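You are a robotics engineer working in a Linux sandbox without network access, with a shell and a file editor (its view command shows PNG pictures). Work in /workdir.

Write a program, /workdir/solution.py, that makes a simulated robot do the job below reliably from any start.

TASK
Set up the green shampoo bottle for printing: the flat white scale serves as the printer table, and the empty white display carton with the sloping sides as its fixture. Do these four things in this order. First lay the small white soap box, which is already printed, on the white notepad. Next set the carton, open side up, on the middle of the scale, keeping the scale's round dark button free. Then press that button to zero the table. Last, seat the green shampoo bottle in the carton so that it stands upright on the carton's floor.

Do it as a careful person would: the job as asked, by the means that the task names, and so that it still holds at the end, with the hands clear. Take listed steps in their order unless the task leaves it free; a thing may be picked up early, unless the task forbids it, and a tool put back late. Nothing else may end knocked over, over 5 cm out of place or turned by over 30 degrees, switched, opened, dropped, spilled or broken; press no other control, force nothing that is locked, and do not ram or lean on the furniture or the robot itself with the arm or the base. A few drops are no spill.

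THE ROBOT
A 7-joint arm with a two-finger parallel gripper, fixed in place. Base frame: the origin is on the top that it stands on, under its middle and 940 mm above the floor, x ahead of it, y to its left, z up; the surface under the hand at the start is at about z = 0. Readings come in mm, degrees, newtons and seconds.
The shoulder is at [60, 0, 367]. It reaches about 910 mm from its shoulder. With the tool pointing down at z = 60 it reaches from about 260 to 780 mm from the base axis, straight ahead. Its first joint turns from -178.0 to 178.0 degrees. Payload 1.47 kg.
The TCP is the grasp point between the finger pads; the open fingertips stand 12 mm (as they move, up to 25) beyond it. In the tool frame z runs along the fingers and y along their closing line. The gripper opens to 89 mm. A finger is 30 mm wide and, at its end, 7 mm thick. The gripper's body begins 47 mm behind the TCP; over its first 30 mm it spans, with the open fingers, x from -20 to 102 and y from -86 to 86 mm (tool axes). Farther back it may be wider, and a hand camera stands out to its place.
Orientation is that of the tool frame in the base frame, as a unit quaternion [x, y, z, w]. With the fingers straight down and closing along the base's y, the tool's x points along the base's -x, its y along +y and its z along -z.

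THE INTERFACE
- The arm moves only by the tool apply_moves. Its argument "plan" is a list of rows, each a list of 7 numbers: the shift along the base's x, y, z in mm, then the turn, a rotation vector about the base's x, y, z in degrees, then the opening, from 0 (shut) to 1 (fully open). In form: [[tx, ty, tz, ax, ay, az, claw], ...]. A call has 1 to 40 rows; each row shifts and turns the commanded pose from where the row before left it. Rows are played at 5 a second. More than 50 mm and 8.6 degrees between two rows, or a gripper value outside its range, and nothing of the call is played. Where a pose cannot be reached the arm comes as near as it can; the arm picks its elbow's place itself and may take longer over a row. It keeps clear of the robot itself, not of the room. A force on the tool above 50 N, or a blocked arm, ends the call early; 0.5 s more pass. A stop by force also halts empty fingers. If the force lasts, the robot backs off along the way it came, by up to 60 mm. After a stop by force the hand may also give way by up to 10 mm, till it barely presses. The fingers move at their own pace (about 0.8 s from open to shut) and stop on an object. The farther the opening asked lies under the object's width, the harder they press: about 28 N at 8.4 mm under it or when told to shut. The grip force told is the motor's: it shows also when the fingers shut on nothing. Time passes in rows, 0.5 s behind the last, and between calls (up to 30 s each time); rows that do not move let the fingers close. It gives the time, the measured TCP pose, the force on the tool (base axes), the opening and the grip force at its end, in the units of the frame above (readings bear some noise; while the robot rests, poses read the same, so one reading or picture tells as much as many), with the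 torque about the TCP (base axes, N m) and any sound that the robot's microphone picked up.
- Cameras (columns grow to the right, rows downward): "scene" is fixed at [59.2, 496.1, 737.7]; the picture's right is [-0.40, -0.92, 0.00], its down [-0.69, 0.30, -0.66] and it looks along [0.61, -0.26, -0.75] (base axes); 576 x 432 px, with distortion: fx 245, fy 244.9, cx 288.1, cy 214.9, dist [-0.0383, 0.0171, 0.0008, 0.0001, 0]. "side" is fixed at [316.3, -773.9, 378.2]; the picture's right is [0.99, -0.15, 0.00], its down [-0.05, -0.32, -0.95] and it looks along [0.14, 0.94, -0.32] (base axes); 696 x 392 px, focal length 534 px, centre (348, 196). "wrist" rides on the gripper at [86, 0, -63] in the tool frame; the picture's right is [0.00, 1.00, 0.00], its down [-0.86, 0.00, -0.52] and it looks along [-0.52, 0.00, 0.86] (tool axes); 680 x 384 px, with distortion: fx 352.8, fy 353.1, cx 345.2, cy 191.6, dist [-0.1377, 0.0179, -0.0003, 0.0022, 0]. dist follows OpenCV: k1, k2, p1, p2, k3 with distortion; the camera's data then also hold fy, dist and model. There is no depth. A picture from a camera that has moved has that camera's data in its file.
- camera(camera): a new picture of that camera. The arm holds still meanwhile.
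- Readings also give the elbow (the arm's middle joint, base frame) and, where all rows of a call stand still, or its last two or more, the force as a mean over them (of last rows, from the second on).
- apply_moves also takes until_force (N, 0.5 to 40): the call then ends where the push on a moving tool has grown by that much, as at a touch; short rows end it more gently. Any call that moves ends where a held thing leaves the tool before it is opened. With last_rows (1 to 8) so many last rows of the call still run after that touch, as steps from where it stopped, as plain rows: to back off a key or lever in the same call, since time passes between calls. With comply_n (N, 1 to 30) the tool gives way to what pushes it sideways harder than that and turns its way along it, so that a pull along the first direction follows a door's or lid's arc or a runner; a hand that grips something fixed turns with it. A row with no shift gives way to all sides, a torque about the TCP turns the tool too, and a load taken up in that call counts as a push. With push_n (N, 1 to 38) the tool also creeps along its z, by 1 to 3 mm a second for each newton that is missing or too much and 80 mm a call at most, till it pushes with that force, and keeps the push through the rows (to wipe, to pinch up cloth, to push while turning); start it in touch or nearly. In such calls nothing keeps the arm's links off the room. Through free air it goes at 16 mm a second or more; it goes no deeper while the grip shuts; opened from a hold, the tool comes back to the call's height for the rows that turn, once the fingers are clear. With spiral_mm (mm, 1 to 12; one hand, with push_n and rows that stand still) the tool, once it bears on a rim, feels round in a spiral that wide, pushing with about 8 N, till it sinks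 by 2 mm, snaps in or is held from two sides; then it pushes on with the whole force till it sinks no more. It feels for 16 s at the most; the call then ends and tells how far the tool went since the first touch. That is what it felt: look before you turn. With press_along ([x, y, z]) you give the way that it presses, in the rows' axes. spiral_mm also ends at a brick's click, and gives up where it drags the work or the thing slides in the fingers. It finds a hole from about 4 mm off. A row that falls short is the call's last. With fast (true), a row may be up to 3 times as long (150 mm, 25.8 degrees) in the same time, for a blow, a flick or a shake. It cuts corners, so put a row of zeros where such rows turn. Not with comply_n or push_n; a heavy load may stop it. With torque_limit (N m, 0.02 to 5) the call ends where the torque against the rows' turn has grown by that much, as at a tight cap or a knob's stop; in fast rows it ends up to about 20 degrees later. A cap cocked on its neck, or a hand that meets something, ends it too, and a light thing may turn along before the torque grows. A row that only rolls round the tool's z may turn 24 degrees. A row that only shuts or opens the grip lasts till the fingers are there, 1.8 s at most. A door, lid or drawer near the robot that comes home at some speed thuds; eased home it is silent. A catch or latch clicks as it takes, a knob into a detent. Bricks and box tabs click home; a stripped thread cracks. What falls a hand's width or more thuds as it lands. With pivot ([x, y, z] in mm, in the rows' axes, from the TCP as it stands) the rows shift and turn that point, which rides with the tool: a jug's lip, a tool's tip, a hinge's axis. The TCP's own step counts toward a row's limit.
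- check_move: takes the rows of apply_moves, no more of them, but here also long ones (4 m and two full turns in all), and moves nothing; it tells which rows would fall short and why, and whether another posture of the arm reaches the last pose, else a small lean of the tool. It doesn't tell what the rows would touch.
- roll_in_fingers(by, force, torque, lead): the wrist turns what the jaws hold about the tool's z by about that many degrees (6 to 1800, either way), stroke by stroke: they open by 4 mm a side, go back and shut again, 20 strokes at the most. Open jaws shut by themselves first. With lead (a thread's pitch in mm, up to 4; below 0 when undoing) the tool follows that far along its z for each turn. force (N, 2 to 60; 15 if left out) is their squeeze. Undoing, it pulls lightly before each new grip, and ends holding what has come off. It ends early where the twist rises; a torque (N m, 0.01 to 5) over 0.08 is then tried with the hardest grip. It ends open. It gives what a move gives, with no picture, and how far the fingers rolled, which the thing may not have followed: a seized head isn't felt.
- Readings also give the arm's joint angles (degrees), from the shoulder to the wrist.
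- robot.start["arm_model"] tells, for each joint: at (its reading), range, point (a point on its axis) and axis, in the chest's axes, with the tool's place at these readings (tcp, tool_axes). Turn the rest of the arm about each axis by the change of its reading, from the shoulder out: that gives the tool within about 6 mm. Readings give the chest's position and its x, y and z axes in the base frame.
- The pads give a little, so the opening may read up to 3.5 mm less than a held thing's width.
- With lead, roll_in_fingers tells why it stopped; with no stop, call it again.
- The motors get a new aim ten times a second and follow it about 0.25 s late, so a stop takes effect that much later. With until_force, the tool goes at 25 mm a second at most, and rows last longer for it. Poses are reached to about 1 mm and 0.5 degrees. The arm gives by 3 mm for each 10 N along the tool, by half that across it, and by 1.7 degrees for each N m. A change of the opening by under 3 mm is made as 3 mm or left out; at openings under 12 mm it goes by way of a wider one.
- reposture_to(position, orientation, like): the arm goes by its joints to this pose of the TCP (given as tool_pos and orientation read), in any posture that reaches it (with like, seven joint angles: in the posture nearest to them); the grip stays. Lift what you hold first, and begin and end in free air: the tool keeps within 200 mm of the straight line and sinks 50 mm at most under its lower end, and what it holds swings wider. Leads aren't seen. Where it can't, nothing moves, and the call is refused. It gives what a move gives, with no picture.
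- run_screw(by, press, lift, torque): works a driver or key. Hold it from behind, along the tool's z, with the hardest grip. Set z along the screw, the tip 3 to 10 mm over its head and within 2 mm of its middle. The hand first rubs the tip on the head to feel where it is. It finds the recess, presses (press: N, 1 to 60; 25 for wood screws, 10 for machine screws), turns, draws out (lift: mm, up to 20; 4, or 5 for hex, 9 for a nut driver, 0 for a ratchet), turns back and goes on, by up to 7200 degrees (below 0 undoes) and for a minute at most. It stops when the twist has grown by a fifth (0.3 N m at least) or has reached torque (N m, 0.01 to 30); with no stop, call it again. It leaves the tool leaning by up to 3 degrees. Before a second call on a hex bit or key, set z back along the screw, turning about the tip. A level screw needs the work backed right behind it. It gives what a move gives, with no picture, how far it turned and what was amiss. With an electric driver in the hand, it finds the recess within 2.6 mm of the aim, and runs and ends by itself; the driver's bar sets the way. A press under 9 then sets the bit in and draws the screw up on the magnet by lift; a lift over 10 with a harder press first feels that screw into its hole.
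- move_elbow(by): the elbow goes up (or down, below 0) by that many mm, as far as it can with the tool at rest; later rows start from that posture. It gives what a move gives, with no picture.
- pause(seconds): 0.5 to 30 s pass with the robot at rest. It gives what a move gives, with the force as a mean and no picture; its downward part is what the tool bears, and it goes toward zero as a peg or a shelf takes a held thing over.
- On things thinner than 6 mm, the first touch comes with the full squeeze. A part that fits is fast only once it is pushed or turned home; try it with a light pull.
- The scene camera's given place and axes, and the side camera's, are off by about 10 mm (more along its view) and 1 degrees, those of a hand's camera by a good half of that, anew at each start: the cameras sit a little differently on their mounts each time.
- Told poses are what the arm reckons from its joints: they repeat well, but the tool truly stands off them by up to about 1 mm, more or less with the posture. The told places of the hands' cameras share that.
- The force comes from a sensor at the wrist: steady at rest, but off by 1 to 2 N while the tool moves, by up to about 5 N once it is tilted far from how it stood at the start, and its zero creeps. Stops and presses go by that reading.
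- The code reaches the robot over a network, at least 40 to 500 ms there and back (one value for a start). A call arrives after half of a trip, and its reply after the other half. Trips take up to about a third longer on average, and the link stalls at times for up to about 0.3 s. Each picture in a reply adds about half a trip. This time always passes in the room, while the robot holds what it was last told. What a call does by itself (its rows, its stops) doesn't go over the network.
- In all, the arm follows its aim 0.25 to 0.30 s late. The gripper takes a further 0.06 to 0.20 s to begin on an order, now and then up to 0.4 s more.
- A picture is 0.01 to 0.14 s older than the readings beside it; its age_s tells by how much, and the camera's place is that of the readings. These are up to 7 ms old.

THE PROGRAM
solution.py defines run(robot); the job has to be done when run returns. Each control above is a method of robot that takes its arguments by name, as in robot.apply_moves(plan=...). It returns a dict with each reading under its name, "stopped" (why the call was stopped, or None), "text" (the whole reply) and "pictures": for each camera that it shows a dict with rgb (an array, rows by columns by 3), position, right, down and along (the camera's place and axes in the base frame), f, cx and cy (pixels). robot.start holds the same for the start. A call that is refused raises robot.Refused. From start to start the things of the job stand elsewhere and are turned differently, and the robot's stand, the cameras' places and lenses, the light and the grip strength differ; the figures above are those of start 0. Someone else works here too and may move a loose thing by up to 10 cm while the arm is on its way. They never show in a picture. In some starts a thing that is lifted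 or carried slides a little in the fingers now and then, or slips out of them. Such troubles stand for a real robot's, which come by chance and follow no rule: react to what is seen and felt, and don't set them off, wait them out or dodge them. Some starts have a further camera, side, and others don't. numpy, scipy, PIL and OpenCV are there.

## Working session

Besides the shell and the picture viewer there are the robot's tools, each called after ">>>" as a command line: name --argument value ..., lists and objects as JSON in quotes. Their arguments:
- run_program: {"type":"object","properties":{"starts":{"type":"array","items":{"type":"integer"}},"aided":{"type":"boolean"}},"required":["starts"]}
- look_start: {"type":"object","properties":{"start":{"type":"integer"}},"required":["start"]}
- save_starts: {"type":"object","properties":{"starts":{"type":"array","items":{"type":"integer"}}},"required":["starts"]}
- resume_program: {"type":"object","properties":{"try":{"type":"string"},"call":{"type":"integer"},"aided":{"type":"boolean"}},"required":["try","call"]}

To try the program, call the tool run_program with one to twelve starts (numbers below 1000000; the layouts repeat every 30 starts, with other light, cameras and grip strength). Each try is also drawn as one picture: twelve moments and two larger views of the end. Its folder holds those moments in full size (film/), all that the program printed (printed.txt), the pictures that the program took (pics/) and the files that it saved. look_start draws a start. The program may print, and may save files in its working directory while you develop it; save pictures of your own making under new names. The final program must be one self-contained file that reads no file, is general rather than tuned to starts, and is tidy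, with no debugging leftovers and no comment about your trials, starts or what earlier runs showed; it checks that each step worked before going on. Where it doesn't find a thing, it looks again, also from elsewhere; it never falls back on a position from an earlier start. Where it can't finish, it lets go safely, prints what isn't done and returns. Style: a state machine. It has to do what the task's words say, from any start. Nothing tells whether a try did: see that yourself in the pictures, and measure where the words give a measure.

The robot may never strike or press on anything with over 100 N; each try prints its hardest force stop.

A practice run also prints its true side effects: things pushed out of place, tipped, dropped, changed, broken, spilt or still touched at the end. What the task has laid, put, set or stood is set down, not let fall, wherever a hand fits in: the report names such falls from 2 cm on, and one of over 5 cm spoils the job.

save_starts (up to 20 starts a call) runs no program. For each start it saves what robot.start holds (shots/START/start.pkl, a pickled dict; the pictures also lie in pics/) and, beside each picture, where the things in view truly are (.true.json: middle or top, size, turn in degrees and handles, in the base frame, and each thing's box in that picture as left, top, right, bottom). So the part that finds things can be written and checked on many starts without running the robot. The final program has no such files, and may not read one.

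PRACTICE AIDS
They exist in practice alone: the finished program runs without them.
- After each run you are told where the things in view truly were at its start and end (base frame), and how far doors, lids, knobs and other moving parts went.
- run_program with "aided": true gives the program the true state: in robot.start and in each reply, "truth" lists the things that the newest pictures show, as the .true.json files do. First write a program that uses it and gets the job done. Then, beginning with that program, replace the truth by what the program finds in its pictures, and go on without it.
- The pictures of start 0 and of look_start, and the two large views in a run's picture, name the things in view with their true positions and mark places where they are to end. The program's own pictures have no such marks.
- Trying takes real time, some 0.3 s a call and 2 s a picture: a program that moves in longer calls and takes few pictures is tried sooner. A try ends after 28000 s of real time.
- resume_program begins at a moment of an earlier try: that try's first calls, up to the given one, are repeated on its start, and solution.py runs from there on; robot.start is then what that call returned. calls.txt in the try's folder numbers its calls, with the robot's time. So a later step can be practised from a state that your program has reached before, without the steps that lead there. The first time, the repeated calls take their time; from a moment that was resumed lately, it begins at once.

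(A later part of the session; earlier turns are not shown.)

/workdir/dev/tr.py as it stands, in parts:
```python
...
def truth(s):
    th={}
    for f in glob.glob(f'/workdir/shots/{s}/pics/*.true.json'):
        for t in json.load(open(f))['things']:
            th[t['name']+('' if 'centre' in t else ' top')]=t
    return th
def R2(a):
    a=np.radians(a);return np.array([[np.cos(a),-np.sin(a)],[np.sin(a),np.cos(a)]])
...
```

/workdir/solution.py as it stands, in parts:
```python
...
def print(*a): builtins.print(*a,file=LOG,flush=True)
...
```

```bash
cd /workdir; for s in 6 10 1; do echo == $s; cat runs/006_start$s/log.txt | cut -c1-260; done
```

```text
== 6
29.9 survey [229.2, 317.5, 470.1] [ 60. -36.   1. 130.   1.  70.  -1.] open 88.8 F [0.3, 0.4, 0.6]
plan soap box 2.1 s grasp [ 0.  0. 32.] tilt -30.0
67.1 closed [316.6, 34.4, 51.2] [ -9.  20.   5. 150.  30.  38.  13.] open 61.1 F [-0.3, -0.6, 1.2]
allows True heights [24, 24, 36, 36, 24, 48, 48, 24, 24, 24, 24]
70.4 lift None [316.1, 34.1, 74.3] [ -8.  15.   4. 151.  28.  41.  15.] open 61.1 F [0.3, -0.2, -1.0]
   [truth] 70.4 soap box [317.0, 34.0, 35.0] -45.0 -> [316.0, 34.0, 58.0] -45.0 0
77.4 carry None [65.9, 288.8, 74.0] [ 46.  25.  35. 140.  -7.  48.  24.] open 61.1 F [0.5, -0.4, -1.3]
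   [truth] 77.4 soap box [316.0, 34.0, 58.0] -45.0 -> [66.0, 288.0, 55.0] 64.0 4
82.0 down stopped in row 7: touch dz 6.6 [65.8, 289.0, 44.9] [ 48.  31.  31. 139. -11.  44.  26.] open 61.1 F [0.2, -0.1, 0.2]
   [truth] 86.1 soap box [66.0, 288.0, 55.0] 64.0 -> [66.0, 288.0, 23.0] 64.0 0
  result [66.0, 288.0, 23.0] 0 goal [ 66. 289.   6.]
plan carton 0.8 s grasp [60. 62. 88.] tilt -15.0
101.2 closed [411.8, 281.7, 87.9] [ 22.  29.  13. 122.   5.  42.  36.] open 2.9 F [-0.2, -0.4, 0.0]
allows True heights [42, 42, 42, 42, 42, 42, 42, 42, 42, 42, 42]
103.7 lift None [411.3, 281.7, 130.4] [ 22.  23.  14. 122.   6.  47.  36.] open 2.9 F [0.1, -0.4, -0.4]
   [truth] 103.7 carton [467.0, 216.0, 48.0] 84.0 -> [467.0, 215.0, 90.0] 84.0 0
107.1 carry None [315.0, 119.7, 130.0] [ 12.  -5.   8. 161.  26.  34.  41.] open 2.9 F [-0.5, 0.1, -0.4]
   [truth] 107.1 carton [467.0, 215.0, 90.0] 84.0 -> [317.0, 34.0, 85.0] 45.0 3
111.0 down stopped in row 5: touch dz 10.1 [315.4, 119.9, 116.0] [ 12.  -2.   8. 160.  27.  30.  39.] open 2.9 F [-0.2, 0.5, -0.1]
   [truth] 115.0 carton [317.0, 34.0, 85.0] 45.0 -> [316.0, 35.0, 66.0] 45.0 0
  result [316.0, 35.0, 66.0] 0 goal [317.  34.  18.]
127.2 press stopped in row 12: touch dz -1.9 [277.1, -74.3, 45.7] [ -9.  13.  -7. 164.  30.  15.  -0.] open 0.0 F [-0.2, 0.2, 2.6]
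NO PLAN shampoo bottle
== 10
10.6 raised elbow [222.3, 365.0, 530.3] [-97.  51. 167. 146. -23.  35.  17.] open 88.7 F [0.2, -0.6, -0.3]
35.3 survey [229.8, 318.0, 470.5] [ 60. -36.   1. 130.   1.  70.  -1.] open 88.7 F [0.3, -0.3, 0.9]
plan soap box 0.9 s grasp [ 0.  0. 31.] tilt -15.0
64.1 closed [749.7, 98.3, 49.1] [   4.   59.    5.   80.  -13.   27. -162.] open 61.2 F [0.1, 0.2, 0.7]
allows True heights [24, 24, 24, 24, 24, 24, 24, 24, 24, 24, 24]
66.0 lift None [749.3, 98.3, 73.0] [   4.   55.    6.   82.  -13.   29. -163.] open 61.2 F [0.1, 0.2, -0.9]
   [truth] 66.0 soap box [750.0, 98.0, 35.0] 0.0 -> [750.0, 98.0, 42.0] 0.0 8
73.8 carry None [311.2, 128.5, 72.6] [ 67.  16. -38. 153.  29.  32.  -5.] open 61.2 F [-0.1, -0.5, -0.9]
   [truth] 73.8 soap box [750.0, 98.0, 42.0] 0.0 -> [310.0, 128.0, 42.0] -173.0 8
75.5 down stopped in row 5: touch dz 23.7 [311.5, 129.0, 60.4] [ 65.  19. -35. 152.  33.  31.  -8.] open 61.2 F [-0.4, -0.3, -1.1]
   [truth] 79.2 soap box [310.0, 128.0, 42.0] -173.0 -> [309.0, 128.0, 23.0] -173.0 0
  result [309.0, 128.0, 23.0] 0 goal [312. 128.   6.]
plan carton 0.9 s grasp [-60.  62.  85.] tilt 0.0
93.3 closed [680.2, 296.9, 85.0] [ 20.  63.  11.  61. -11.  57.  41.] open 2.7 F [-0.1, 0.1, 0.3]
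allows True heights [42, 42, 42, 42, 42, 42, 42, 42, 42, 42, 42]
95.5 lift None [680.6, 296.8, 127.7] [ 20.  59.  11.  61. -11.  61.  40.] open 2.7 F [-0.5, -0.1, 0.0]
   [truth] 95.5 carton [752.0, 345.0, 48.0] 80.0 -> [752.0, 345.0, 90.0] 80.0 0
97.4 carry stopped in row 7: the held thing left the tool; the commanded pose is now the measured one [684.0, 155.2, 127.2] [  6.  48.  11.  81. -10.  52.  24.] open 0.0 F [-0.1, 0.0, 0.5]
   [truth] 97.4 carton [752.0, 345.0, 90.0] 80.0 -> [746.0, 263.0, 48.0] 82.0 0
  result [746.0, 263.0, 48.0] 0 goal [750.  98.  18.]
plan carton 0.8 s grasp [-60.  62.  85.] tilt 0.0
112.0 closed [676.1, 213.0, 85.0] [ 13.  54.   9.  77. -10.  50.  32.] open 2.7 F [-0.4, 0.2, 0.4]
allows True heights [42, 42, 42, 42, 42, 42, 42, 42, 42, 42, 42]
114.2 lift None [676.1, 212.9, 126.8] [ 11.  50.  11.  77. -10.  54.  32.] open 2.7 F [-0.2, -0.1, 0.0]
   [truth] 114.2 carton [746.0, 263.0, 48.0] 82.0 -> [746.0, 263.0, 89.0] 82.0 0
116.5 carry None [688.0, 38.2, 127.3] [ -5.  45.  11.  86. -10.  50.  10.] open 2.7 F [-0.2, 0.0, -0.2]
   [truth] 116.5 carton [746.0, 263.0, 89.0] 82.0 -> [750.0, 97.0, 85.0] 90.0 3
120.2 down stopped in row 9: touch dz 7.0 [688.9, 39.2, 109.8] [ -5.  47.  10.  86. -10.  47.  10.] open 2.7 F [-0.2, 0.1, 1.1]
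   [truth] 123.8 carton [750.0, 97.0, 85.0] 90.0 -> [750.0, 98.0, 66.0] 90.0 0
  result [750.0, 98.0, 66.0] 0 goal [750.  98.  18.]
135.5 press stopped in row 14: touch dz -1.2 [811.4, -8.2, 46.4] [ -2.  76.   5.  45. -10.  48.  20.] open 0.0 F [0.4, 0.0, 2.1]
NO PLAN shampoo bottle
== 1
36.9 survey [229.1, -317.9, 469.8] [-62. -36.  -0. 130.  -0.  70.  -0.] open 88.8 F [-0.4, 0.2, 0.3]
plan soap box 0.8 s grasp [ 0.  0. 32.] tilt -30.0
72.1 closed [493.5, -142.5, 50.4] [-34.  46.  12. 101.   2.  63.  20.] open 61.1 F [-1.4, -0.2, -0.3]
allows True heights [24, 24, 24, 24, 24, 24, 24, 24, 24, 24, 24]
74.5 lift None [493.5, -142.4, 73.9] [-34.  42.  13. 101.   3.  65.  20.] open 61.1 F [-1.2, 0.2, -1.7]
   [truth] 74.5 soap box [494.0, -143.0, 35.0] -45.0 -> [493.0, -141.0, 48.0] -45.0 14
78.7 carry None [239.9, 27.5, 74.1] [-36.   5.  26. 168.  41.  34.  12.] open 61.1 F [-1.4, 0.0, -1.3]
   [truth] 78.7 soap box [493.0, -141.0, 48.0] -45.0 -> [239.0, 30.0, 42.0] -62.0 18
80.7 down stopped in row 3: touch dz 29.6 [240.4, 27.3, 67.9] [-36.   7.  26. 168.  41.  32.  12.] open 61.1 F [-1.8, 0.3, -0.7]
   [truth] 85.0 soap box [239.0, 30.0, 42.0] -62.0 -> [239.0, 31.0, 23.0] -62.0 0
  result [239.0, 31.0, 23.0] 0 goal [240.  27.   6.]
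plan carton 1.0 s grasp [ 0. 90. 87.] tilt 0.0
103.5 closed [598.6, -11.0, 87.4] [  5.  35.  -6. 112.   6.  33.  42.] open 2.7 F [-0.4, 0.2, 0.4]
allows True heights [42, 42, 42, 42, 42, 42, 42, 42, 42, 42, 42]
106.2 lift stopped in row 5: the held thing left the tool; the commanded pose is now the measured one [598.4, -10.8, 129.6] [  6.  30.  -7. 112.   5.  38.  42.] open 0.0 F [-0.4, 0.0, 0.0]
  result [664.0, 51.0, 48.0] 0 goal [ 494. -142.   18.]
plan carton 0.8 s grasp [ 0. 90. 87.] tilt 0.0
126.1 closed [598.2, -10.0, 86.8] [  6.  35.  -7. 112.   7.  33.  41.] open 2.7 F [-0.7, 0.1, 0.1]
allows True heights [42, 42, 42, 42, 42, 42, 42, 42, 42, 42, 42]
129.0 lift None [598.6, -9.7, 128.5] [  6.  30.  -8. 112.   6.  38.  42.] open 2.7 F [-0.4, 0.0, -0.9]
   [truth] 129.0 carton [664.0, 51.0, 48.0] 133.0 -> [664.0, 51.0, 86.0] 133.0 0
134.4 carry None [557.2, -206.0, 129.0] [-29.  29.   6. 112.  -5.  38. -64.] open 2.7 F [-0.7, 0.2, -0.6]
   [truth] 134.4 carton [664.0, 51.0, 86.0] 133.0 -> [494.0, -142.0, 86.0] -135.0 0
139.5 down stopped in row 11: touch dz 3.2 [557.9, -206.0, 108.0] [-28.  32.   6. 112.  -6.  36. -64.] open 2.7 F [-0.5, 0.2, 0.7]
   [truth] 143.8 carton [494.0, -142.0, 86.0] -135.0 -> [495.0, -142.0, 66.0] -135.0 0
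  result [495.0, -142.0, 66.0] 0 goal [ 494. -142.   18.]
156.5 press stopped in row 14: touch dz -2.0 [458.7, -254.1, 43.6] [-34.  33.   1. 126.  -2.  20. -76.] open 0.0 F [-1.1, 0.5, 1.9]
plan shampoo bottle 1.6 s grasp [  0.   0. 179.] tilt 45.0
176.2 closed [841.2, -32.8, 178.5] [-16.  58.  14.  68.  44.  31. -84.] open 23.1 F [-1.9, 1.3, 0.4]
allows True heights [42, 42, 42, 42, 42, 42, 42, 62, 102, 102, 88]
179.3 lift None [841.2, -33.2, 219.9] [-16.  54.  13.  69.  43.  34. -80.] open 23.1 F [-1.8, 2.0, -2.5]
   [truth] 179.3 shampoo bottle [842.0, -33.0, 91.0] -22.0 -> [842.0, -33.0, 133.0] -21.0 0
184.5 carry None [494.4, -142.4, 266.3] [ -52.   21.   18.  107.   30.   82. -135.] open 23.1 F [-2.1, 1.0, -2.7]
   [truth] 184.5 shampoo bottle [842.0, -33.0, 133.0] -21.0 -> [495.0, -142.0, 179.0] 30.0 1
191.8 down stopped in row 13: touch dz -1.2 [494.8, -142.0, 199.2] [ -50.   28.   18.  109.   30.   74. -139.] open 23.1 F [-2.0, 1.1, -2.9]
   [truth] 196.1 shampoo bottle [495.0, -142.0, 179.0] 30.0 -> [496.0, -142.0, 112.0] 30.0 0
  result [496.0, -142.0, 112.0] 0 goal [ 495. -142.   21.]
```

```bash
cd /workdir; for s in 3 5 2; do echo == $s; cat runs/006_start$s/log.txt | cut -c1-200; done; cat dev/vis0.py dev/tr.py dev/sheet.py; cat dev/t3.py
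```

```text
== 3
29.1 survey [228.7, 317.7, 469.1] [ 60. -36.   1. 130.   1.  70.  -1.] open 88.9 F [0.0, -0.5, -0.2]
plan soap box 1.0 s grasp [ 0.  0. 32.] tilt -30.0
53.8 closed [449.9, 147.7, 50.5] [ 27.  41. -11. 109.  17.  61.   4.] open 61.1 F [0.3, -0.3, 0.4]
allows True heights [24, 24, 24, 24, 24, 24, 24, 24, 24, 24, 24]
55.7 lift None [449.8, 147.9, 74.7] [ 28.  38. -13. 110.  18.  64.   4.] open 61.1 F [0.5, -0.2, -1.2]
   [truth] 55.7 soap box [450.0, 148.0, 35.0] 0.0 -> [450.0, 148.0, 59.0] 0.0 0
58.4 carry None [249.8, 163.4, 74.5] [ 38.  16.  -6. 149.  21.  45.   8.] open 61.1 F [0.3, -0.4, -1.0]
   [truth] 58.4 soap box [450.0, 148.0, 59.0] 0.0 -> [250.0, 163.0, 59.0] 5.0 0
63.3 down stopped in row 12: touch dz 0.0 [250.5, 163.3, 38.3] [ 37.  23.  -4. 147.  24.  39.   5.] open 61.1 F [0.2, 0.0, 0.5]
   [truth] 67.1 soap box [250.0, 163.0, 59.0] 5.0 -> [250.0, 163.0, 23.0] 5.0 0
  result [250.0, 163.0, 23.0] 0 goal [250. 163.   6.]
plan carton 1.2 s grasp [-60.  62.  88.] tilt -15.0
79.8 closed [485.8, 267.5, 87.9] [ 36.  38.  -6. 104.   7.  53.   4.] open 2.9 F [0.1, 0.1, 0.3]
allows True heights [42, 42, 42, 42, 42, 42, 42, 42, 42, 42, 42]
82.2 lift None [485.2, 267.3, 130.5] [ 36.  33.  -6. 105.   6.  58.   5.] open 2.9 F [0.1, 0.3, -0.1]
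   [truth] 82.2 carton [521.0, 346.0, 48.0] 112.0 -> [520.0, 346.0, 90.0] 112.0 0
84.9 carry None [387.3, 88.3, 129.7] [ 28.   8. -14. 143.   8.  44.   7.] open 2.9 F [0.0, 0.1, -0.7]
   [truth] 84.9 carton [520.0, 346.0, 90.0] 112.0 -> [449.0, 148.0, 89.0] 90.0 0
89.5 down stopped in row 13: touch dz 0.0 [388.0, 88.3, 105.9] [ 27.  13. -13. 143.  10.  40.   5.] open 2.9 F [0.0, -0.1, 0.5]
   [truth] 93.3 carton [449.0, 148.0, 89.0] 90.0 -> [449.0, 148.0, 66.0] 91.0 0
  result [449.0, 148.0, 66.0] 0 goal [450. 148.  18.]
105.4 press stopped in row 14: touch dz -2.4 [504.9, 43.3, 43.2] [ 17.  31. -10. 132.  16.  18. -96.] open 0.0 F [-0.4, 0.3, 2.1]
plan shampoo bottle 1.4 s grasp [  0.   0. 179.] tilt 45.0
120.7 closed [428.7, 489.5, 179.1] [  33.   30.   15.  112.   73.   29. -117.] open 23.1 F [0.8, 0.4, 0.1]
allows True heights [42, 42, 42, 42, 42, 42, 42, 42, 66, 78, 64]
123.2 lift None [428.3, 489.4, 220.8] [  34.   24.   14.  113.   68.   31. -110.] open 23.1 F [0.3, 0.0, -2.3]
   [truth] 123.2 shampoo bottle [429.0, 489.0, 91.0] 23.0 -> [429.0, 489.0, 133.0] 23.0 0
127.9 carry None [448.1, 148.4, 243.3] [   4.   19.   -0.  112.   32.   84. -146.] open 23.1 F [0.6, 0.2, -2.5]
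   [truth] 127.9 shampoo bottle [429.0, 489.0, 133.0] 23.0 -> [448.0, 148.0, 155.0] 62.0 0
133.2 down stopped in row 13: touch dz -0.4 [448.9, 149.0, 200.0] [   4.   23.    0.  114.   32.   79. -149.] open 23.1 F [0.2, 0.0, -2.9]
   [truth] 136.9 shampoo bottle [448.0, 148.0, 155.0] 62.0 -> [449.0, 149.0, 112.0] 62.0 0
  result [449.0, 149.0, 112.0] 0 goal [449. 148.  21.]
== 5
30.8 survey [228.7, -317.9, 469.9] [-62. -36.   0. 130.  -0.  70.   0.] open 88.8 F [0.1, 0.7, 0.4]
plan soap box 1.8 s grasp [ 0.  0. 32.] tilt -30.0
64.0 closed [247.7, -300.0, 50.8] [-54.  32. -10. 126.  23.  53.   7.] open 61.3 F [0.7, 0.3, -0.3]
allows True heights [24, 24, 24, 24, 24, 24, 24, 24, 24, 24, 24]
66.9 lift None [248.1, -300.1, 74.4] [-53.  28. -11. 127.  22.  55.   8.] open 61.3 F [-0.1, 0.5, -2.2]
   [truth] 66.9 soap box [248.0, -300.0, 35.0] -90.0 -> [248.0, -299.0, 59.0] -90.0 0
72.0 carry None [238.8, 158.3, 74.5] [ -6.   6.  34. 167.  82.  26.  17.] open 61.3 F [-0.2, 0.2, -1.8]
   [truth] 72.0 soap box [248.0, -299.0, 59.0] -90.0 -> [239.0, 158.0, 58.0] -70.0 0
77.4 down stopped in row 11: touch dz 0.9 [239.4, 157.4, 39.2] [-10.  21.  35. 161.  92.  18.   1.] open 61.3 F [-0.4, -0.1, -0.4]
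   [truth] 81.6 soap box [239.0, 158.0, 58.0] -70.0 -> [239.0, 158.0, 23.0] -70.0 0
  result [239.0, 158.0, 23.0] 0 goal [239. 158.   6.]
plan carton 0.8 s grasp [ 0. 90. 90.] tilt 15.0
96.1 closed [450.2, -142.1, 90.1] [-27.  22.  11. 133. -31.  36. 142.] open 2.7 F [-0.6, -0.1, 0.5]
allows True heights [42, 42, 42, 42, 42, 42, 42, 42, 42, 42, 42]
98.5 lift None [450.6, -142.0, 131.9] [-28.  15.  13. 134. -26.  41. 137.] open 2.7 F [-0.7, -0.1, 0.0]
   [truth] 98.5 carton [519.0, -201.0, 48.0] 49.0 -> [518.0, -201.0, 89.0] 49.0 0
102.4 carry None [246.5, -209.9, 132.0] [-41.  -3.  -2. 158. -17.  38. 152.] open 2.7 F [-0.8, 0.0, 0.0]
   [truth] 102.4 carton [518.0, -201.0, 89.0] 49.0 -> [247.0, -300.0, 89.0] 0.0 0
107.4 down stopped in row 12: touch dz 0.2 [246.6, -210.1, 108.1] [-41.   2.  -3. 158. -19.  33. 154.] open 2.7 F [-0.7, 0.1, 0.8]
   [truth] 111.4 carton [247.0, -300.0, 89.0] 0.0 -> [247.0, -300.0, 66.0] 0.0 0
  result [247.0, -300.0, 66.0] 0 goal [ 248. -300.   18.]
124.2 press stopped in row 13: touch dz -2.8 [143.8, -355.4, 42.8] [-69.  23.  -5. 148.  14.   9.  92.] open 0.0 F [-0.6, 0.9, 2.0]
plan shampoo bottle 1.7 s grasp [  0.   0. 176.] tilt 0.0
141.7 closed [536.7, -495.6, 176.2] [-42.  54.  -6.  60.   6.  66. 143.] open 23.5 F [-0.3, 0.6, -0.3]
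allows True heights [42, 42, 42, 42, 54, 42, 42, 54, 54, 54, 42]
144.4 lift None [536.8, -495.9, 217.6] [-42.  52.  -7.  57.   6.  71. 143.] open 23.5 F [-0.2, 0.3, -3.2]
   [truth] 144.4 shampoo bottle [537.0, -496.0, 91.0] 64.0 -> [537.0, -496.0, 133.0] 64.0 0
149.7 carry None [246.7, -300.0, 217.9] [-56. -12.  -2. 150.  -0.  42.  63.] open 23.5 F [-0.4, 0.6, -3.0]
   [truth] 149.7 shampoo bottle [537.0, -496.0, 133.0] 64.0 -> [247.0, -299.0, 132.0] 135.0 0
154.6 down stopped in row 12: touch dz 0.6 [246.7, -300.2, 197.8] [-56. -10.  -2. 151.  -0.  38.  62.] open 23.5 F [-0.1, 0.5, -3.0]
   [truth] 158.6 shampoo bottle [247.0, -299.0, 132.0] 135.0 -> [247.0, -299.0, 112.0] 135.0 0
  result [247.0, -299.0, 112.0] 0 goal [ 247. -300.   21.]
== 2
29.4 survey [229.4, 317.9, 469.4] [ 60. -36.   1. 130.   1.  69.  -1.] open 88.8 F [-0.2, 0.2, -0.1]
import numpy as np, cv2, pickle
from scipy.spatial.transform import Rotation as Rot
class V:
    def __init__(s,p,fix=np.zeros(6)):
        s.rgb=p['rgb']; s.R0=np.array([p['right'],p['down'],p['along']],float); s.t0=np.array(p['position'],float)
        u,_,vt=np.linalg.svd(s.R0); s.R0=u@vt
        s.f=np.array([p['f'],p.get('fy',p['f'])]); s.c=np.array([p['cx'],p['cy']]); s.d=np.array(p.get('dist',[0]*5),float); s.set(fix)
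    def set(s,fix):
        s.R=Rot.from_rotvec(np.radians(fix[3:])).as_matrix()@s.R0; s.t=s.t0+s.R0.T@fix[:3]
    def proj(s,P):
        q=(np.asarray(P,float)-s.t)@s.R.T; x=q[...,0]/q[...,2]; y=q[...,1]/q[...,2]; r=x*x+y*y
        k1,k2,p1,p2,k3=s.d; g=1+r*(k1+r*(k2+r*k3))
        return np.stack([x*g+2*p1*x*y+p2*(r+2*x*x),y*g+p1*(r+2*y*y)+2*p2*x*y],-1)*s.f+s.c
    def ray(s,uv):
        K=np.array([[s.f[0],0,s.c[0]],[0,s.f[1],s.c[1]],[0,0,1]])
        n=cv2.undistortPointsIter(np.array(uv,float).reshape(-1,1,2),K,s.d,None,None,(3,50,1e-9)).reshape(-1,2)
        d=np.c_[n,np.ones(len(n))]@s.R; return d/np.linalg.norm(d,axis=1)[:,None]
    def onz(s,uv,z):
        d=s.ray(uv); return s.t+d*((z-s.t[2])/d[:,2])[:,None]
    def plane(s,o,ex,ey,xr,yr,step):
        xs=np.arange(xr[0],xr[1],step); ys=np.arange(yr[1],yr[0],-step)
        P=np.array(o,float)+xs[None,:,None]*np.array(ex,float)+ys[:,None,None]*np.array(ey,float)
        uv=s.proj(P).astype(np.float32)
        im=cv2.remap(s.rgb,uv[...,0],uv[...,1],cv2.INTER_CUBIC)
        im[((P-s.t)@s.R[2])<10]=0
        return im
def grid(im,xr,yr,step,g=20,gain=1.5):
    im=np.clip(255*(im/255.*gain)**0.8,0,255).astype(np.uint8)[...,::-1].copy(); ov=im.copy()
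    for x in range(int(np.ceil(xr[0]/g))*g,int(xr[1]),g):
        u=int((x-xr[0])/step); cv2.line(ov,(u,0),(u,im.shape[0]),(0,255,255),1); cv2.putText(im,str(x),(u+1,10),0,0.33,(0,255,255),1); cv2.putText(ov,str(x),(u+1,10),0,0.33,(0,255,255),1)
    for y in range(int(np.ceil(yr[0]/g))*g,int(yr[1]),g):
        v=int((yr[1]-y)/step); cv2.line(ov,(0,v),(im.shape[1],v),(0,255,255),1); cv2.putText(im,str(y),(0,v-1),0,0.33,(0,255,255),1);cv2.putText(ov,str(y),(0,v-1),0,0.33,(0,255,255),1)
    return cv2.addWeighted(im,0.8,ov,0.2,0)
def axes(yaw):
    a=np.radians(yaw); return np.array([np.cos(a),np.sin(a),0]),np.array([-np.sin(a),np.cos(a),0])
import pickle, json, glob, sys, numpy as np
def truth(s):
    th={}
    for f in glob.glob(f'/workdir/shots/{s}/pics/*.true.json'):
        for t in json.load(open(f))['things']:
            th[t['name']+('' if 'centre' in t else ' top')]=t
    return th
def R2(a):
    a=np.radians(a);return np.array([[np.cos(a),-np.sin(a)],[np.sin(a),np.cos(a)]])
if __name__=='__main__':
  for s in range(20):
    d=pickle.load(open(f'shots/{s}/start.pkl','rb'))
    th=truth(s)
    sb=th['soap box']; yaw=sb['yaw']; c=np.array(sb['centre'][:2])-R2(yaw)@[0,18]
    f=lambda p: (R2(-yaw)@(np.array(p[:2])-c)).round()
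    o=f'{s:2d} yaw {yaw:4.0f} base {f([0,0])} tool {f(d["tool_pos"])} z{d["tool_pos"][2]:.0f}'
    for n in ['display carton','shampoo bottle','returns pad']:
        t=th[n]; o+=f' | {n[:7]} {f(t["centre"])} {(t["yaw"]-yaw+180)%360-180:4.0f} r{np.hypot(*t["centre"][:2]):.0f}'
    o+=f' scale r{np.hypot(*c):.0f}'
    print(o)
  print(truth(0)['spray bottle'],truth(0)['sponge'])
import sys,pickle,cv2,numpy as np
def sheet(items,out,cols=4,w=480,gam=0.7):
    h=int(w*384/680); rows=(len(items)+cols-1)//cols; M=np.zeros((rows*h,cols*w,3),np.uint8)
    for k,(t,rgb) in enumerate(items):
        i=cv2.resize((255*(rgb[...,::-1]/255.)**gam).astype(np.uint8),(w,h),interpolation=cv2.INTER_AREA)
        cv2.putText(i,t,(3,12),0,0.45,(0,255,255),1); M[k//cols*h:k//cols*h+h,k%cols*w:k%cols*w+w]=i
    cv2.imwrite(out,M)
if __name__=='__main__':
    sh=pickle.load(open(sys.argv[1]+'/shots.pkl','rb')); idx=eval(sys.argv[2]) if len(sys.argv)>2 else range(len(sh))
    sheet([(f'{i} {sh[i]["tag"]}',sh[i]['pic']['rgb']) for i in idx if i<len(sh)],'dev/m1.png',*map(int,sys.argv[3:]))
import sys; sys.path.insert(0,'dev')
from vis0 import *
from scipy.optimize import least_squares
from scipy.ndimage import map_coordinates
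sh=pickle.load(open('runs/004_start0/probe.pkl','rb'))
W=[V(s['pic']) for s in sh if s['cam']=='wrist']
for v in W: v.g=cv2.GaussianBlur(np.log(v.rgb.astype(np.float32).mean(2)+15),(0,0),0.8)
def rrect(w,h,r,step=8):
    P=[];N=[]
    for k in range(4):
        a,b=(w/2,h/2) if k%2==0 else (h/2,w/2)
        c,s=np.cos(k*np.pi/2),np.sin(k*np.pi/2); R=np.array([[c,-s],[s,c]])
        m=max(r,3)
        for y in np.linspace(-b+m,b-m,int(2*(b-m)/step)+2): P.append(R@[a,y]);N.append(R@[1,0])
        if r:
          for t in np.radians([22,45,68]): n=np.array([np.cos(t),np.sin(t)]); P.append(R@([a-r,b-r]+r*n)); N.append(R@n)
    return np.array(P),np.array(N)
P0,N0=rrect(170,220,22); D0,DN=rrect(62,24,0); a=np.radians(np.arange(0,360,30)); BN=np.c_[np.cos(a),np.sin(a)]
def model(x,v):
    # x: px,py,yaw,grow,zlow,ztop,dispx,dispy,dgrow,br
    c,s=np.cos(np.radians(x[2])),np.sin(np.radians(x[2])); R=np.array([[c,-s],[s,c]])
    P=np.r_[P0+N0*x[3],D0+[x[6],x[7]]+DN*x[8],BN*x[9]+[55,-86]]@R.T+x[:2]; N=np.r_[N0,DN,BN]@R.T
    face=((v.t0[:2]-P)*N).sum(1)>0
    z=np.where(face,x[4],x[5]); z[len(P0):]=18; z[-12:]=np.where(face[-12:],18,21)
    return np.c_[P,z],np.c_[-N[:,1],N[:,0],0*z]
x=np.r_[np.zeros(6),516.3,-190.7,-45,0,12,18,0,-86,0,9.5]; x0=x.copy()
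for rng in (12,8,5,3,3):
    M=[]
    for v in W:
        v.set(x[:6]); P,T=model(x[6:],v); u=v.proj(P); t=v.proj(P+T)-u; t/=np.linalg.norm(t,axis=1)[:,None]; n=np.c_[t[:,1],-t[:,0]]
        o=np.arange(-rng,rng+.1,.25); S=u[:,None]+o[None,:,None]*n[:,None]
        gl=np.exp(map_coordinates(v.g,[S[...,1],S[...,0]],order=1)); g=np.abs(gl[:,4:]-gl[:,:-4]); k=g.argmax(1)
        ok=(u[:,0]>5)&(u[:,0]<675)&(u[:,1]>5)&(u[:,1]<275)&((P-v.t)@v.R[2]>np.linalg.norm(P-v.t,axis=1)*.6)&(k>0)&(k<g.shape[1]-1)
        if rng>5: ok[len(P0):]=False
        M.append((ok,u+o[k+2][:,None]*n,n))
    def f(x,pri=True):
        r=[]
        for v,(ok,q,n) in zip(W,M):
            v.set(x[:6]); r.append(((v.proj(model(x[6:],v)[0])-q)*n).sum(1)[ok])
        return np.concatenate(r+[(x-x0)/np.r_[6,6,6,.7,.7,.7,99,99,99,[3 if rng<6 else .01]*7]*.5])
    s=least_squares(f,x,loss='cauchy',f_scale=rng/6); x=s.x; print(x.round(2),np.median(abs(s.fun)),len(s.fun))
np.save('dev/fix0.npy',x[:6])
for v in W: v.set(x[:6])
ex,ey=axes(-45); o=np.array([516.3,-190.7,0])
ims=[grid(W[i].plane(o+[0,0,18],ex,ey,(-110,110),(-130,130),0.45),(-110,110),(-130,130),0.45,gain=1.2) for i in (2,9,10,11)]
cv2.imwrite('dev/m1.png',np.hstack(ims))
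```

```bash
cd /workdir; python -c "
import sys; sys.path.insert(0,'dev')
from tr import *
for s in range(20):
    th=truth(s); o=f'{s:2d}'
    sb=th['soap box']; yaw=sb['yaw']; c=np.array(sb['centre'][:2])-R2(yaw)@[0,18]
    f=lambda p: (R2(-yaw)@(np.array(p[:2])-c)).round()
    for n in ['soap box','returns pad','display carton','shampoo bottle']:
        t=th[n]; p=np.array(t['centre'][:2]); o+=f' | {n[:6]} {p} y{t[\"yaw\"]:4.0f} r{np.hypot(*(p-[60,0])):.0f}'
    o+=f' | base {f([60,0])} bottle {f(th[\"shampoo bottle\"][\"centre\"])} carton {f(th[\"display carton\"][\"centre\"])}'
    print(o)
"; cat runs/006_start10/*.txt | head -60 | cut -c1-200; ls runs/006_start10
```

```text
 0 | soap b [ 529. -178.] y -45 r502 | return [244.  95.] y -77 r207 | displa [624. 107.] y -46 r574 | shampo [741.  62.] y -46 r684 | base [-457. -188.] bottle [-20. 338.] carton [-134.  287.]
 1 | soap b [ 494. -143.] y -45 r457 | return [240.  27.] y-152 r182 | displa [664.  50.] y 133 r606 | shampo [842. -33.] y -22 r783 | base [-408. -188.] bottle [168. 342.] carton [-16. 275.]
 2 | soap b [450. 148.] y   0 r417 | return [254. 148.] y 119 r244 | displa [261. 408.] y   8 r455 | shampo [568. 355.] y  -1 r620 | base [-390. -130.] bottle [118. 225.] carton [-189.  278.]
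 3 | soap b [450. 148.] y   0 r417 | return [250. 163.] y -85 r250 | displa [521. 346.] y 112 r576 | shampo [429. 489.] y  23 r613 | base [-390. -130.] bottle [-21. 359.] carton [ 71. 216.]
 4 | soap b [ 529. -178.] y -45 r502 | return [257.  98.] y  45 r220 | displa [684.  71.] y  93 r628 | shampo [ 820. -223.] y -91 r792 | base [-457. -188.] bottle [238. 192.] carton [-66. 304.]
 5 | soap b [ 248. -300.] y -90 r354 | return [239. 158.] y-160 r239 | displa [ 519. -201.] y  49 r501 | shampo [ 537. -496.] y  64 r688 | base [-300. -170.] bottle [196. 307.] carton [-99. 289.]
 6 | soap b [317.  34.] y -45 r259 | return [ 66. 289.] y  64 r289 | displa [467. 216.] y  84 r461 | shampo [741. 134.] y 130 r694 | base [-158. -188.] bottle [229. 389.] carton [-23. 253.]
 7 | soap b [450. 248.] y   0 r462 | return [259. 191.] y -13 r276 | displa [405. 470.] y 169 r583 | shampo [521. 528.] y  84 r701 | base [-390. -230.] bottle [ 71. 298.] carton [-45. 240.]
 8 | soap b [550.  98.] y   0 r500 | return [ 313. -153.] y-134 r296 | displa [600. 289.] y  81 r612 | shampo [644. 425.] y -26 r722 | base [-490.  -80.] bottle [ 94. 345.] carton [ 50. 209.]
 9 | soap b [550.  98.] y   0 r500 | return [ 286. -140.] y   0 r266 | displa [393. 319.] y  81 r461 | shampo [758. 255.] y-101 r743 | base [-490.  -80.] bottle [208. 175.] carton [-157.  239.]
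10 | soap b [750.  98.] y   0 r697 | return [312. 128.] y  97 r283 | displa [752. 345.] y  80 r773 | shampo [867. 471.] y 112 r934 | base [-690.  -80.] bottle [117. 391.] carton [  2. 265.]
11 | soap b [500. 148.] y   0 r464 | return [299. -85.] y -61 r254 | displa [398. 409.] y  71 r531 | shampo [736. 420.] y-119 r796 | base [-440. -130.] bottle [236. 290.] carton [-102.  279.]
12 | soap b [450. 198.] y   0 r437 | return [266. 217.] y-101 r299 | displa [288. 444.] y-108 r499 | shampo [554. 360.] y  46 r611 | base [-390. -180.] bottle [104. 180.] carton [-162.  264.]
13 | soap b [400. 198.] y   0 r393 | return [227. 170.] y-170 r238 | displa [366. 447.] y -77 r542 | shampo [562. 526.] y  58 r727 | base [-340. -180.] bottle [162. 346.] carton [-34. 267.]
14 | soap b [450. 198.] y   0 r437 | return [249.  12.] y  71 r189 | displa [296. 457.] y -48 r514 | shampo [672. 475.] y 102 r775 | base [-390. -180.] bottle [222. 295.] carton [-154.  277.]
15 | soap b [ 248. -200.] y -90 r274 | return [199. 122.] y  69 r185 | displa [ 490. -273.] y -26 r509 | shampo [ 546. -517.] y  85 r710 | base [-200. -170.] bottle [317. 316.] carton [ 73. 260.]
16 | soap b [ 494. -213.] y -45 r483 | return [ 154. -181.] y  -2 r204 | displa [675.  41.] y  37 r616 | shampo [820. -53.] y -19 r762 | base [-457. -138.] bottle [117. 362.] carton [-52. 326.]
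17 | soap b [ 529. -390.] y -45 r610 | return [ 141. -341.] y 147 r350 | displa [ 604. -103.] y-157 r554 | shampo [ 670. -301.] y-139 r680 | base [-607.  -38.] bottle [ 37. 181.] carton [-150.  274.]
18 | soap b [500. 198.] y   0 r482 | return [211. 165.] y -18 r224 | displa [502. 449.] y 112 r630 | shampo [683. 422.] y -39 r752 | base [-440. -180.] bottle [183. 242.] carton [  2. 269.]
19 | soap b [ 494. -143.] y -45 r457 | return [262.  51.] y-154 r208 | displa [619. 120.] y  73 r572 | shampo [ 802. -111.] y -23 r750 | base [-408. -188.] bottle [195. 258.] carton [-98. 292.]
1 2.4 s apply_moves
2 9.2 s apply_moves
3 10.6 s move_elbow
4 10.7 s camera
5 12.8 s apply_moves
6 17.7 s reposture_to
7 17.7 s camera
8 19.9 s apply_moves
9 20.0 s camera
10 22.2 s apply_moves
11 22.3 s camera
12 24.5 s apply_moves
13 25.6 s move_elbow
14 25.6 s camera
15 27.6 s apply_moves
16 27.7 s camera
17 30.7 s apply_moves
18 30.7 s camera
19 33.7 s apply_moves
20 35.3 s reposture_to
21 35.3 s camera
22 40.4 s apply_moves
23 40.5 s camera
24 44.7 s apply_moves
25 44.7 s camera
26 48.7 s apply_moves
27 48.8 s camera
28 52.6 s apply_moves
29 52.7 s camera
30 58.6 s apply_moves
31 58.7 s camera
32 60.3 s apply_moves
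33 60.4 s camera
34 62.4 s apply_moves
35 62.5 s camera
36 64.1 s apply_moves
37 64.8 s check_move
38 66.0 s apply_moves
39 66.0 s camera
40 73.8 s apply_moves
41 73.9 s camera
42 75.5 s apply_moves
43 76.8 s apply_moves
44 79.2 s apply_moves
45 79.2 s camera
46 82.8 s apply_moves
47 84.4 s reposture_to
48 84.5 s camera
49 87.9 s apply_moves
50 88.0 s camera
51 89.6 s apply_moves
52 89.6 s camera
53 91.7 s apply_moves
54 91.7 s camera
55 93.3 s apply_moves
56 93.9 s check_move
57 95.5 s apply_moves
58 95.5 s camera
59 97.4 s apply_moves
60 97.4 s camera
calls.txt
film
film.png
log.txt
pics
printed.txt
shots.pkl
solution.py
```

View /workdir/runs/006_start10/film.png

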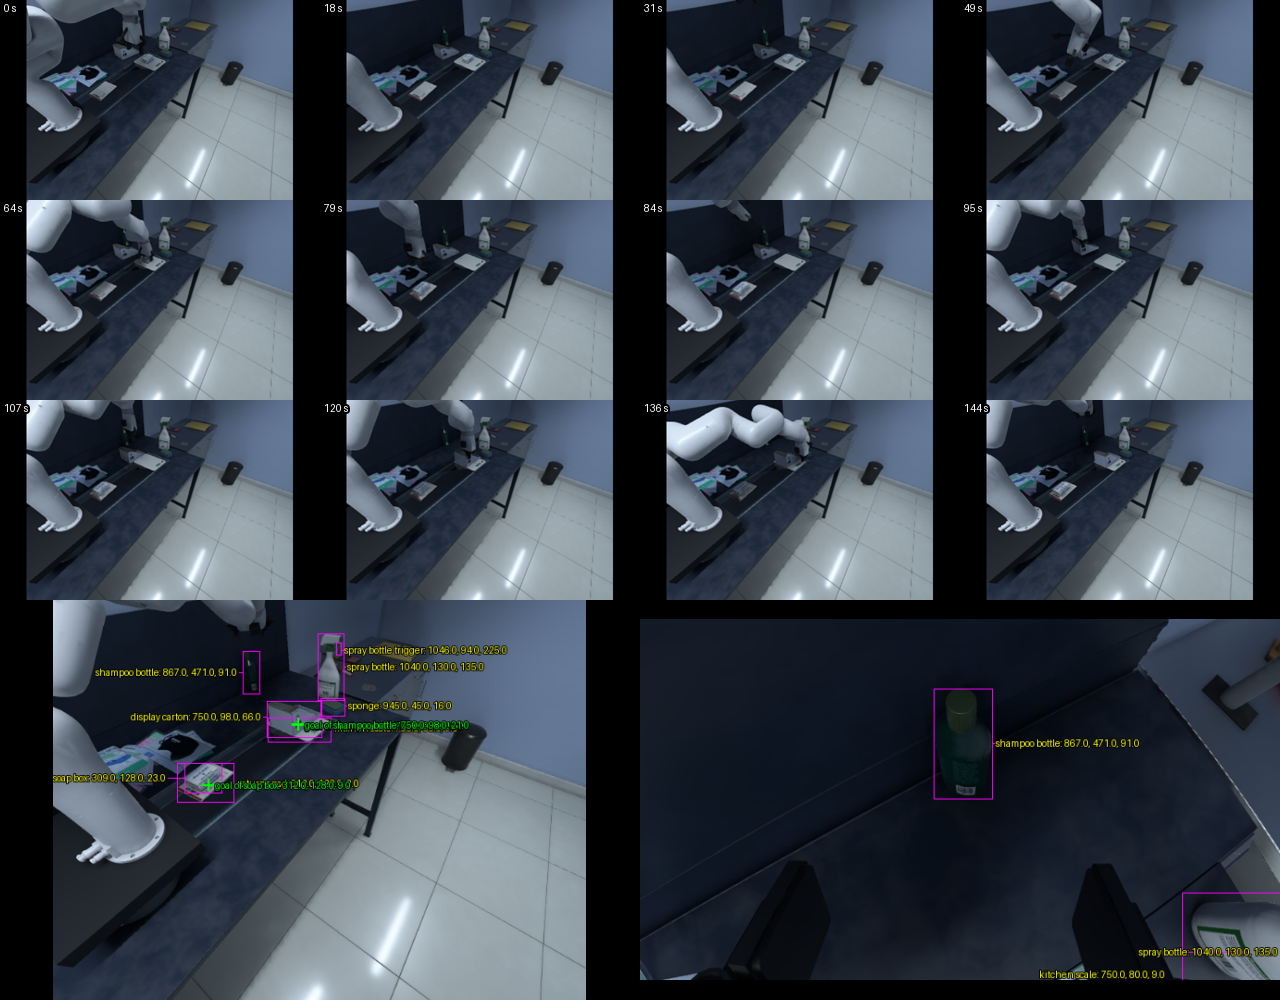

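```bash
cd /workdir; python dev/sheet.py runs/006_start1 "range(0,12)" 3 620; cp dev/m1.png dev/m2.png; python dev/sheet.py runs/006_start1 "range(12,42)" 5 380
```

```text
(no output)
```

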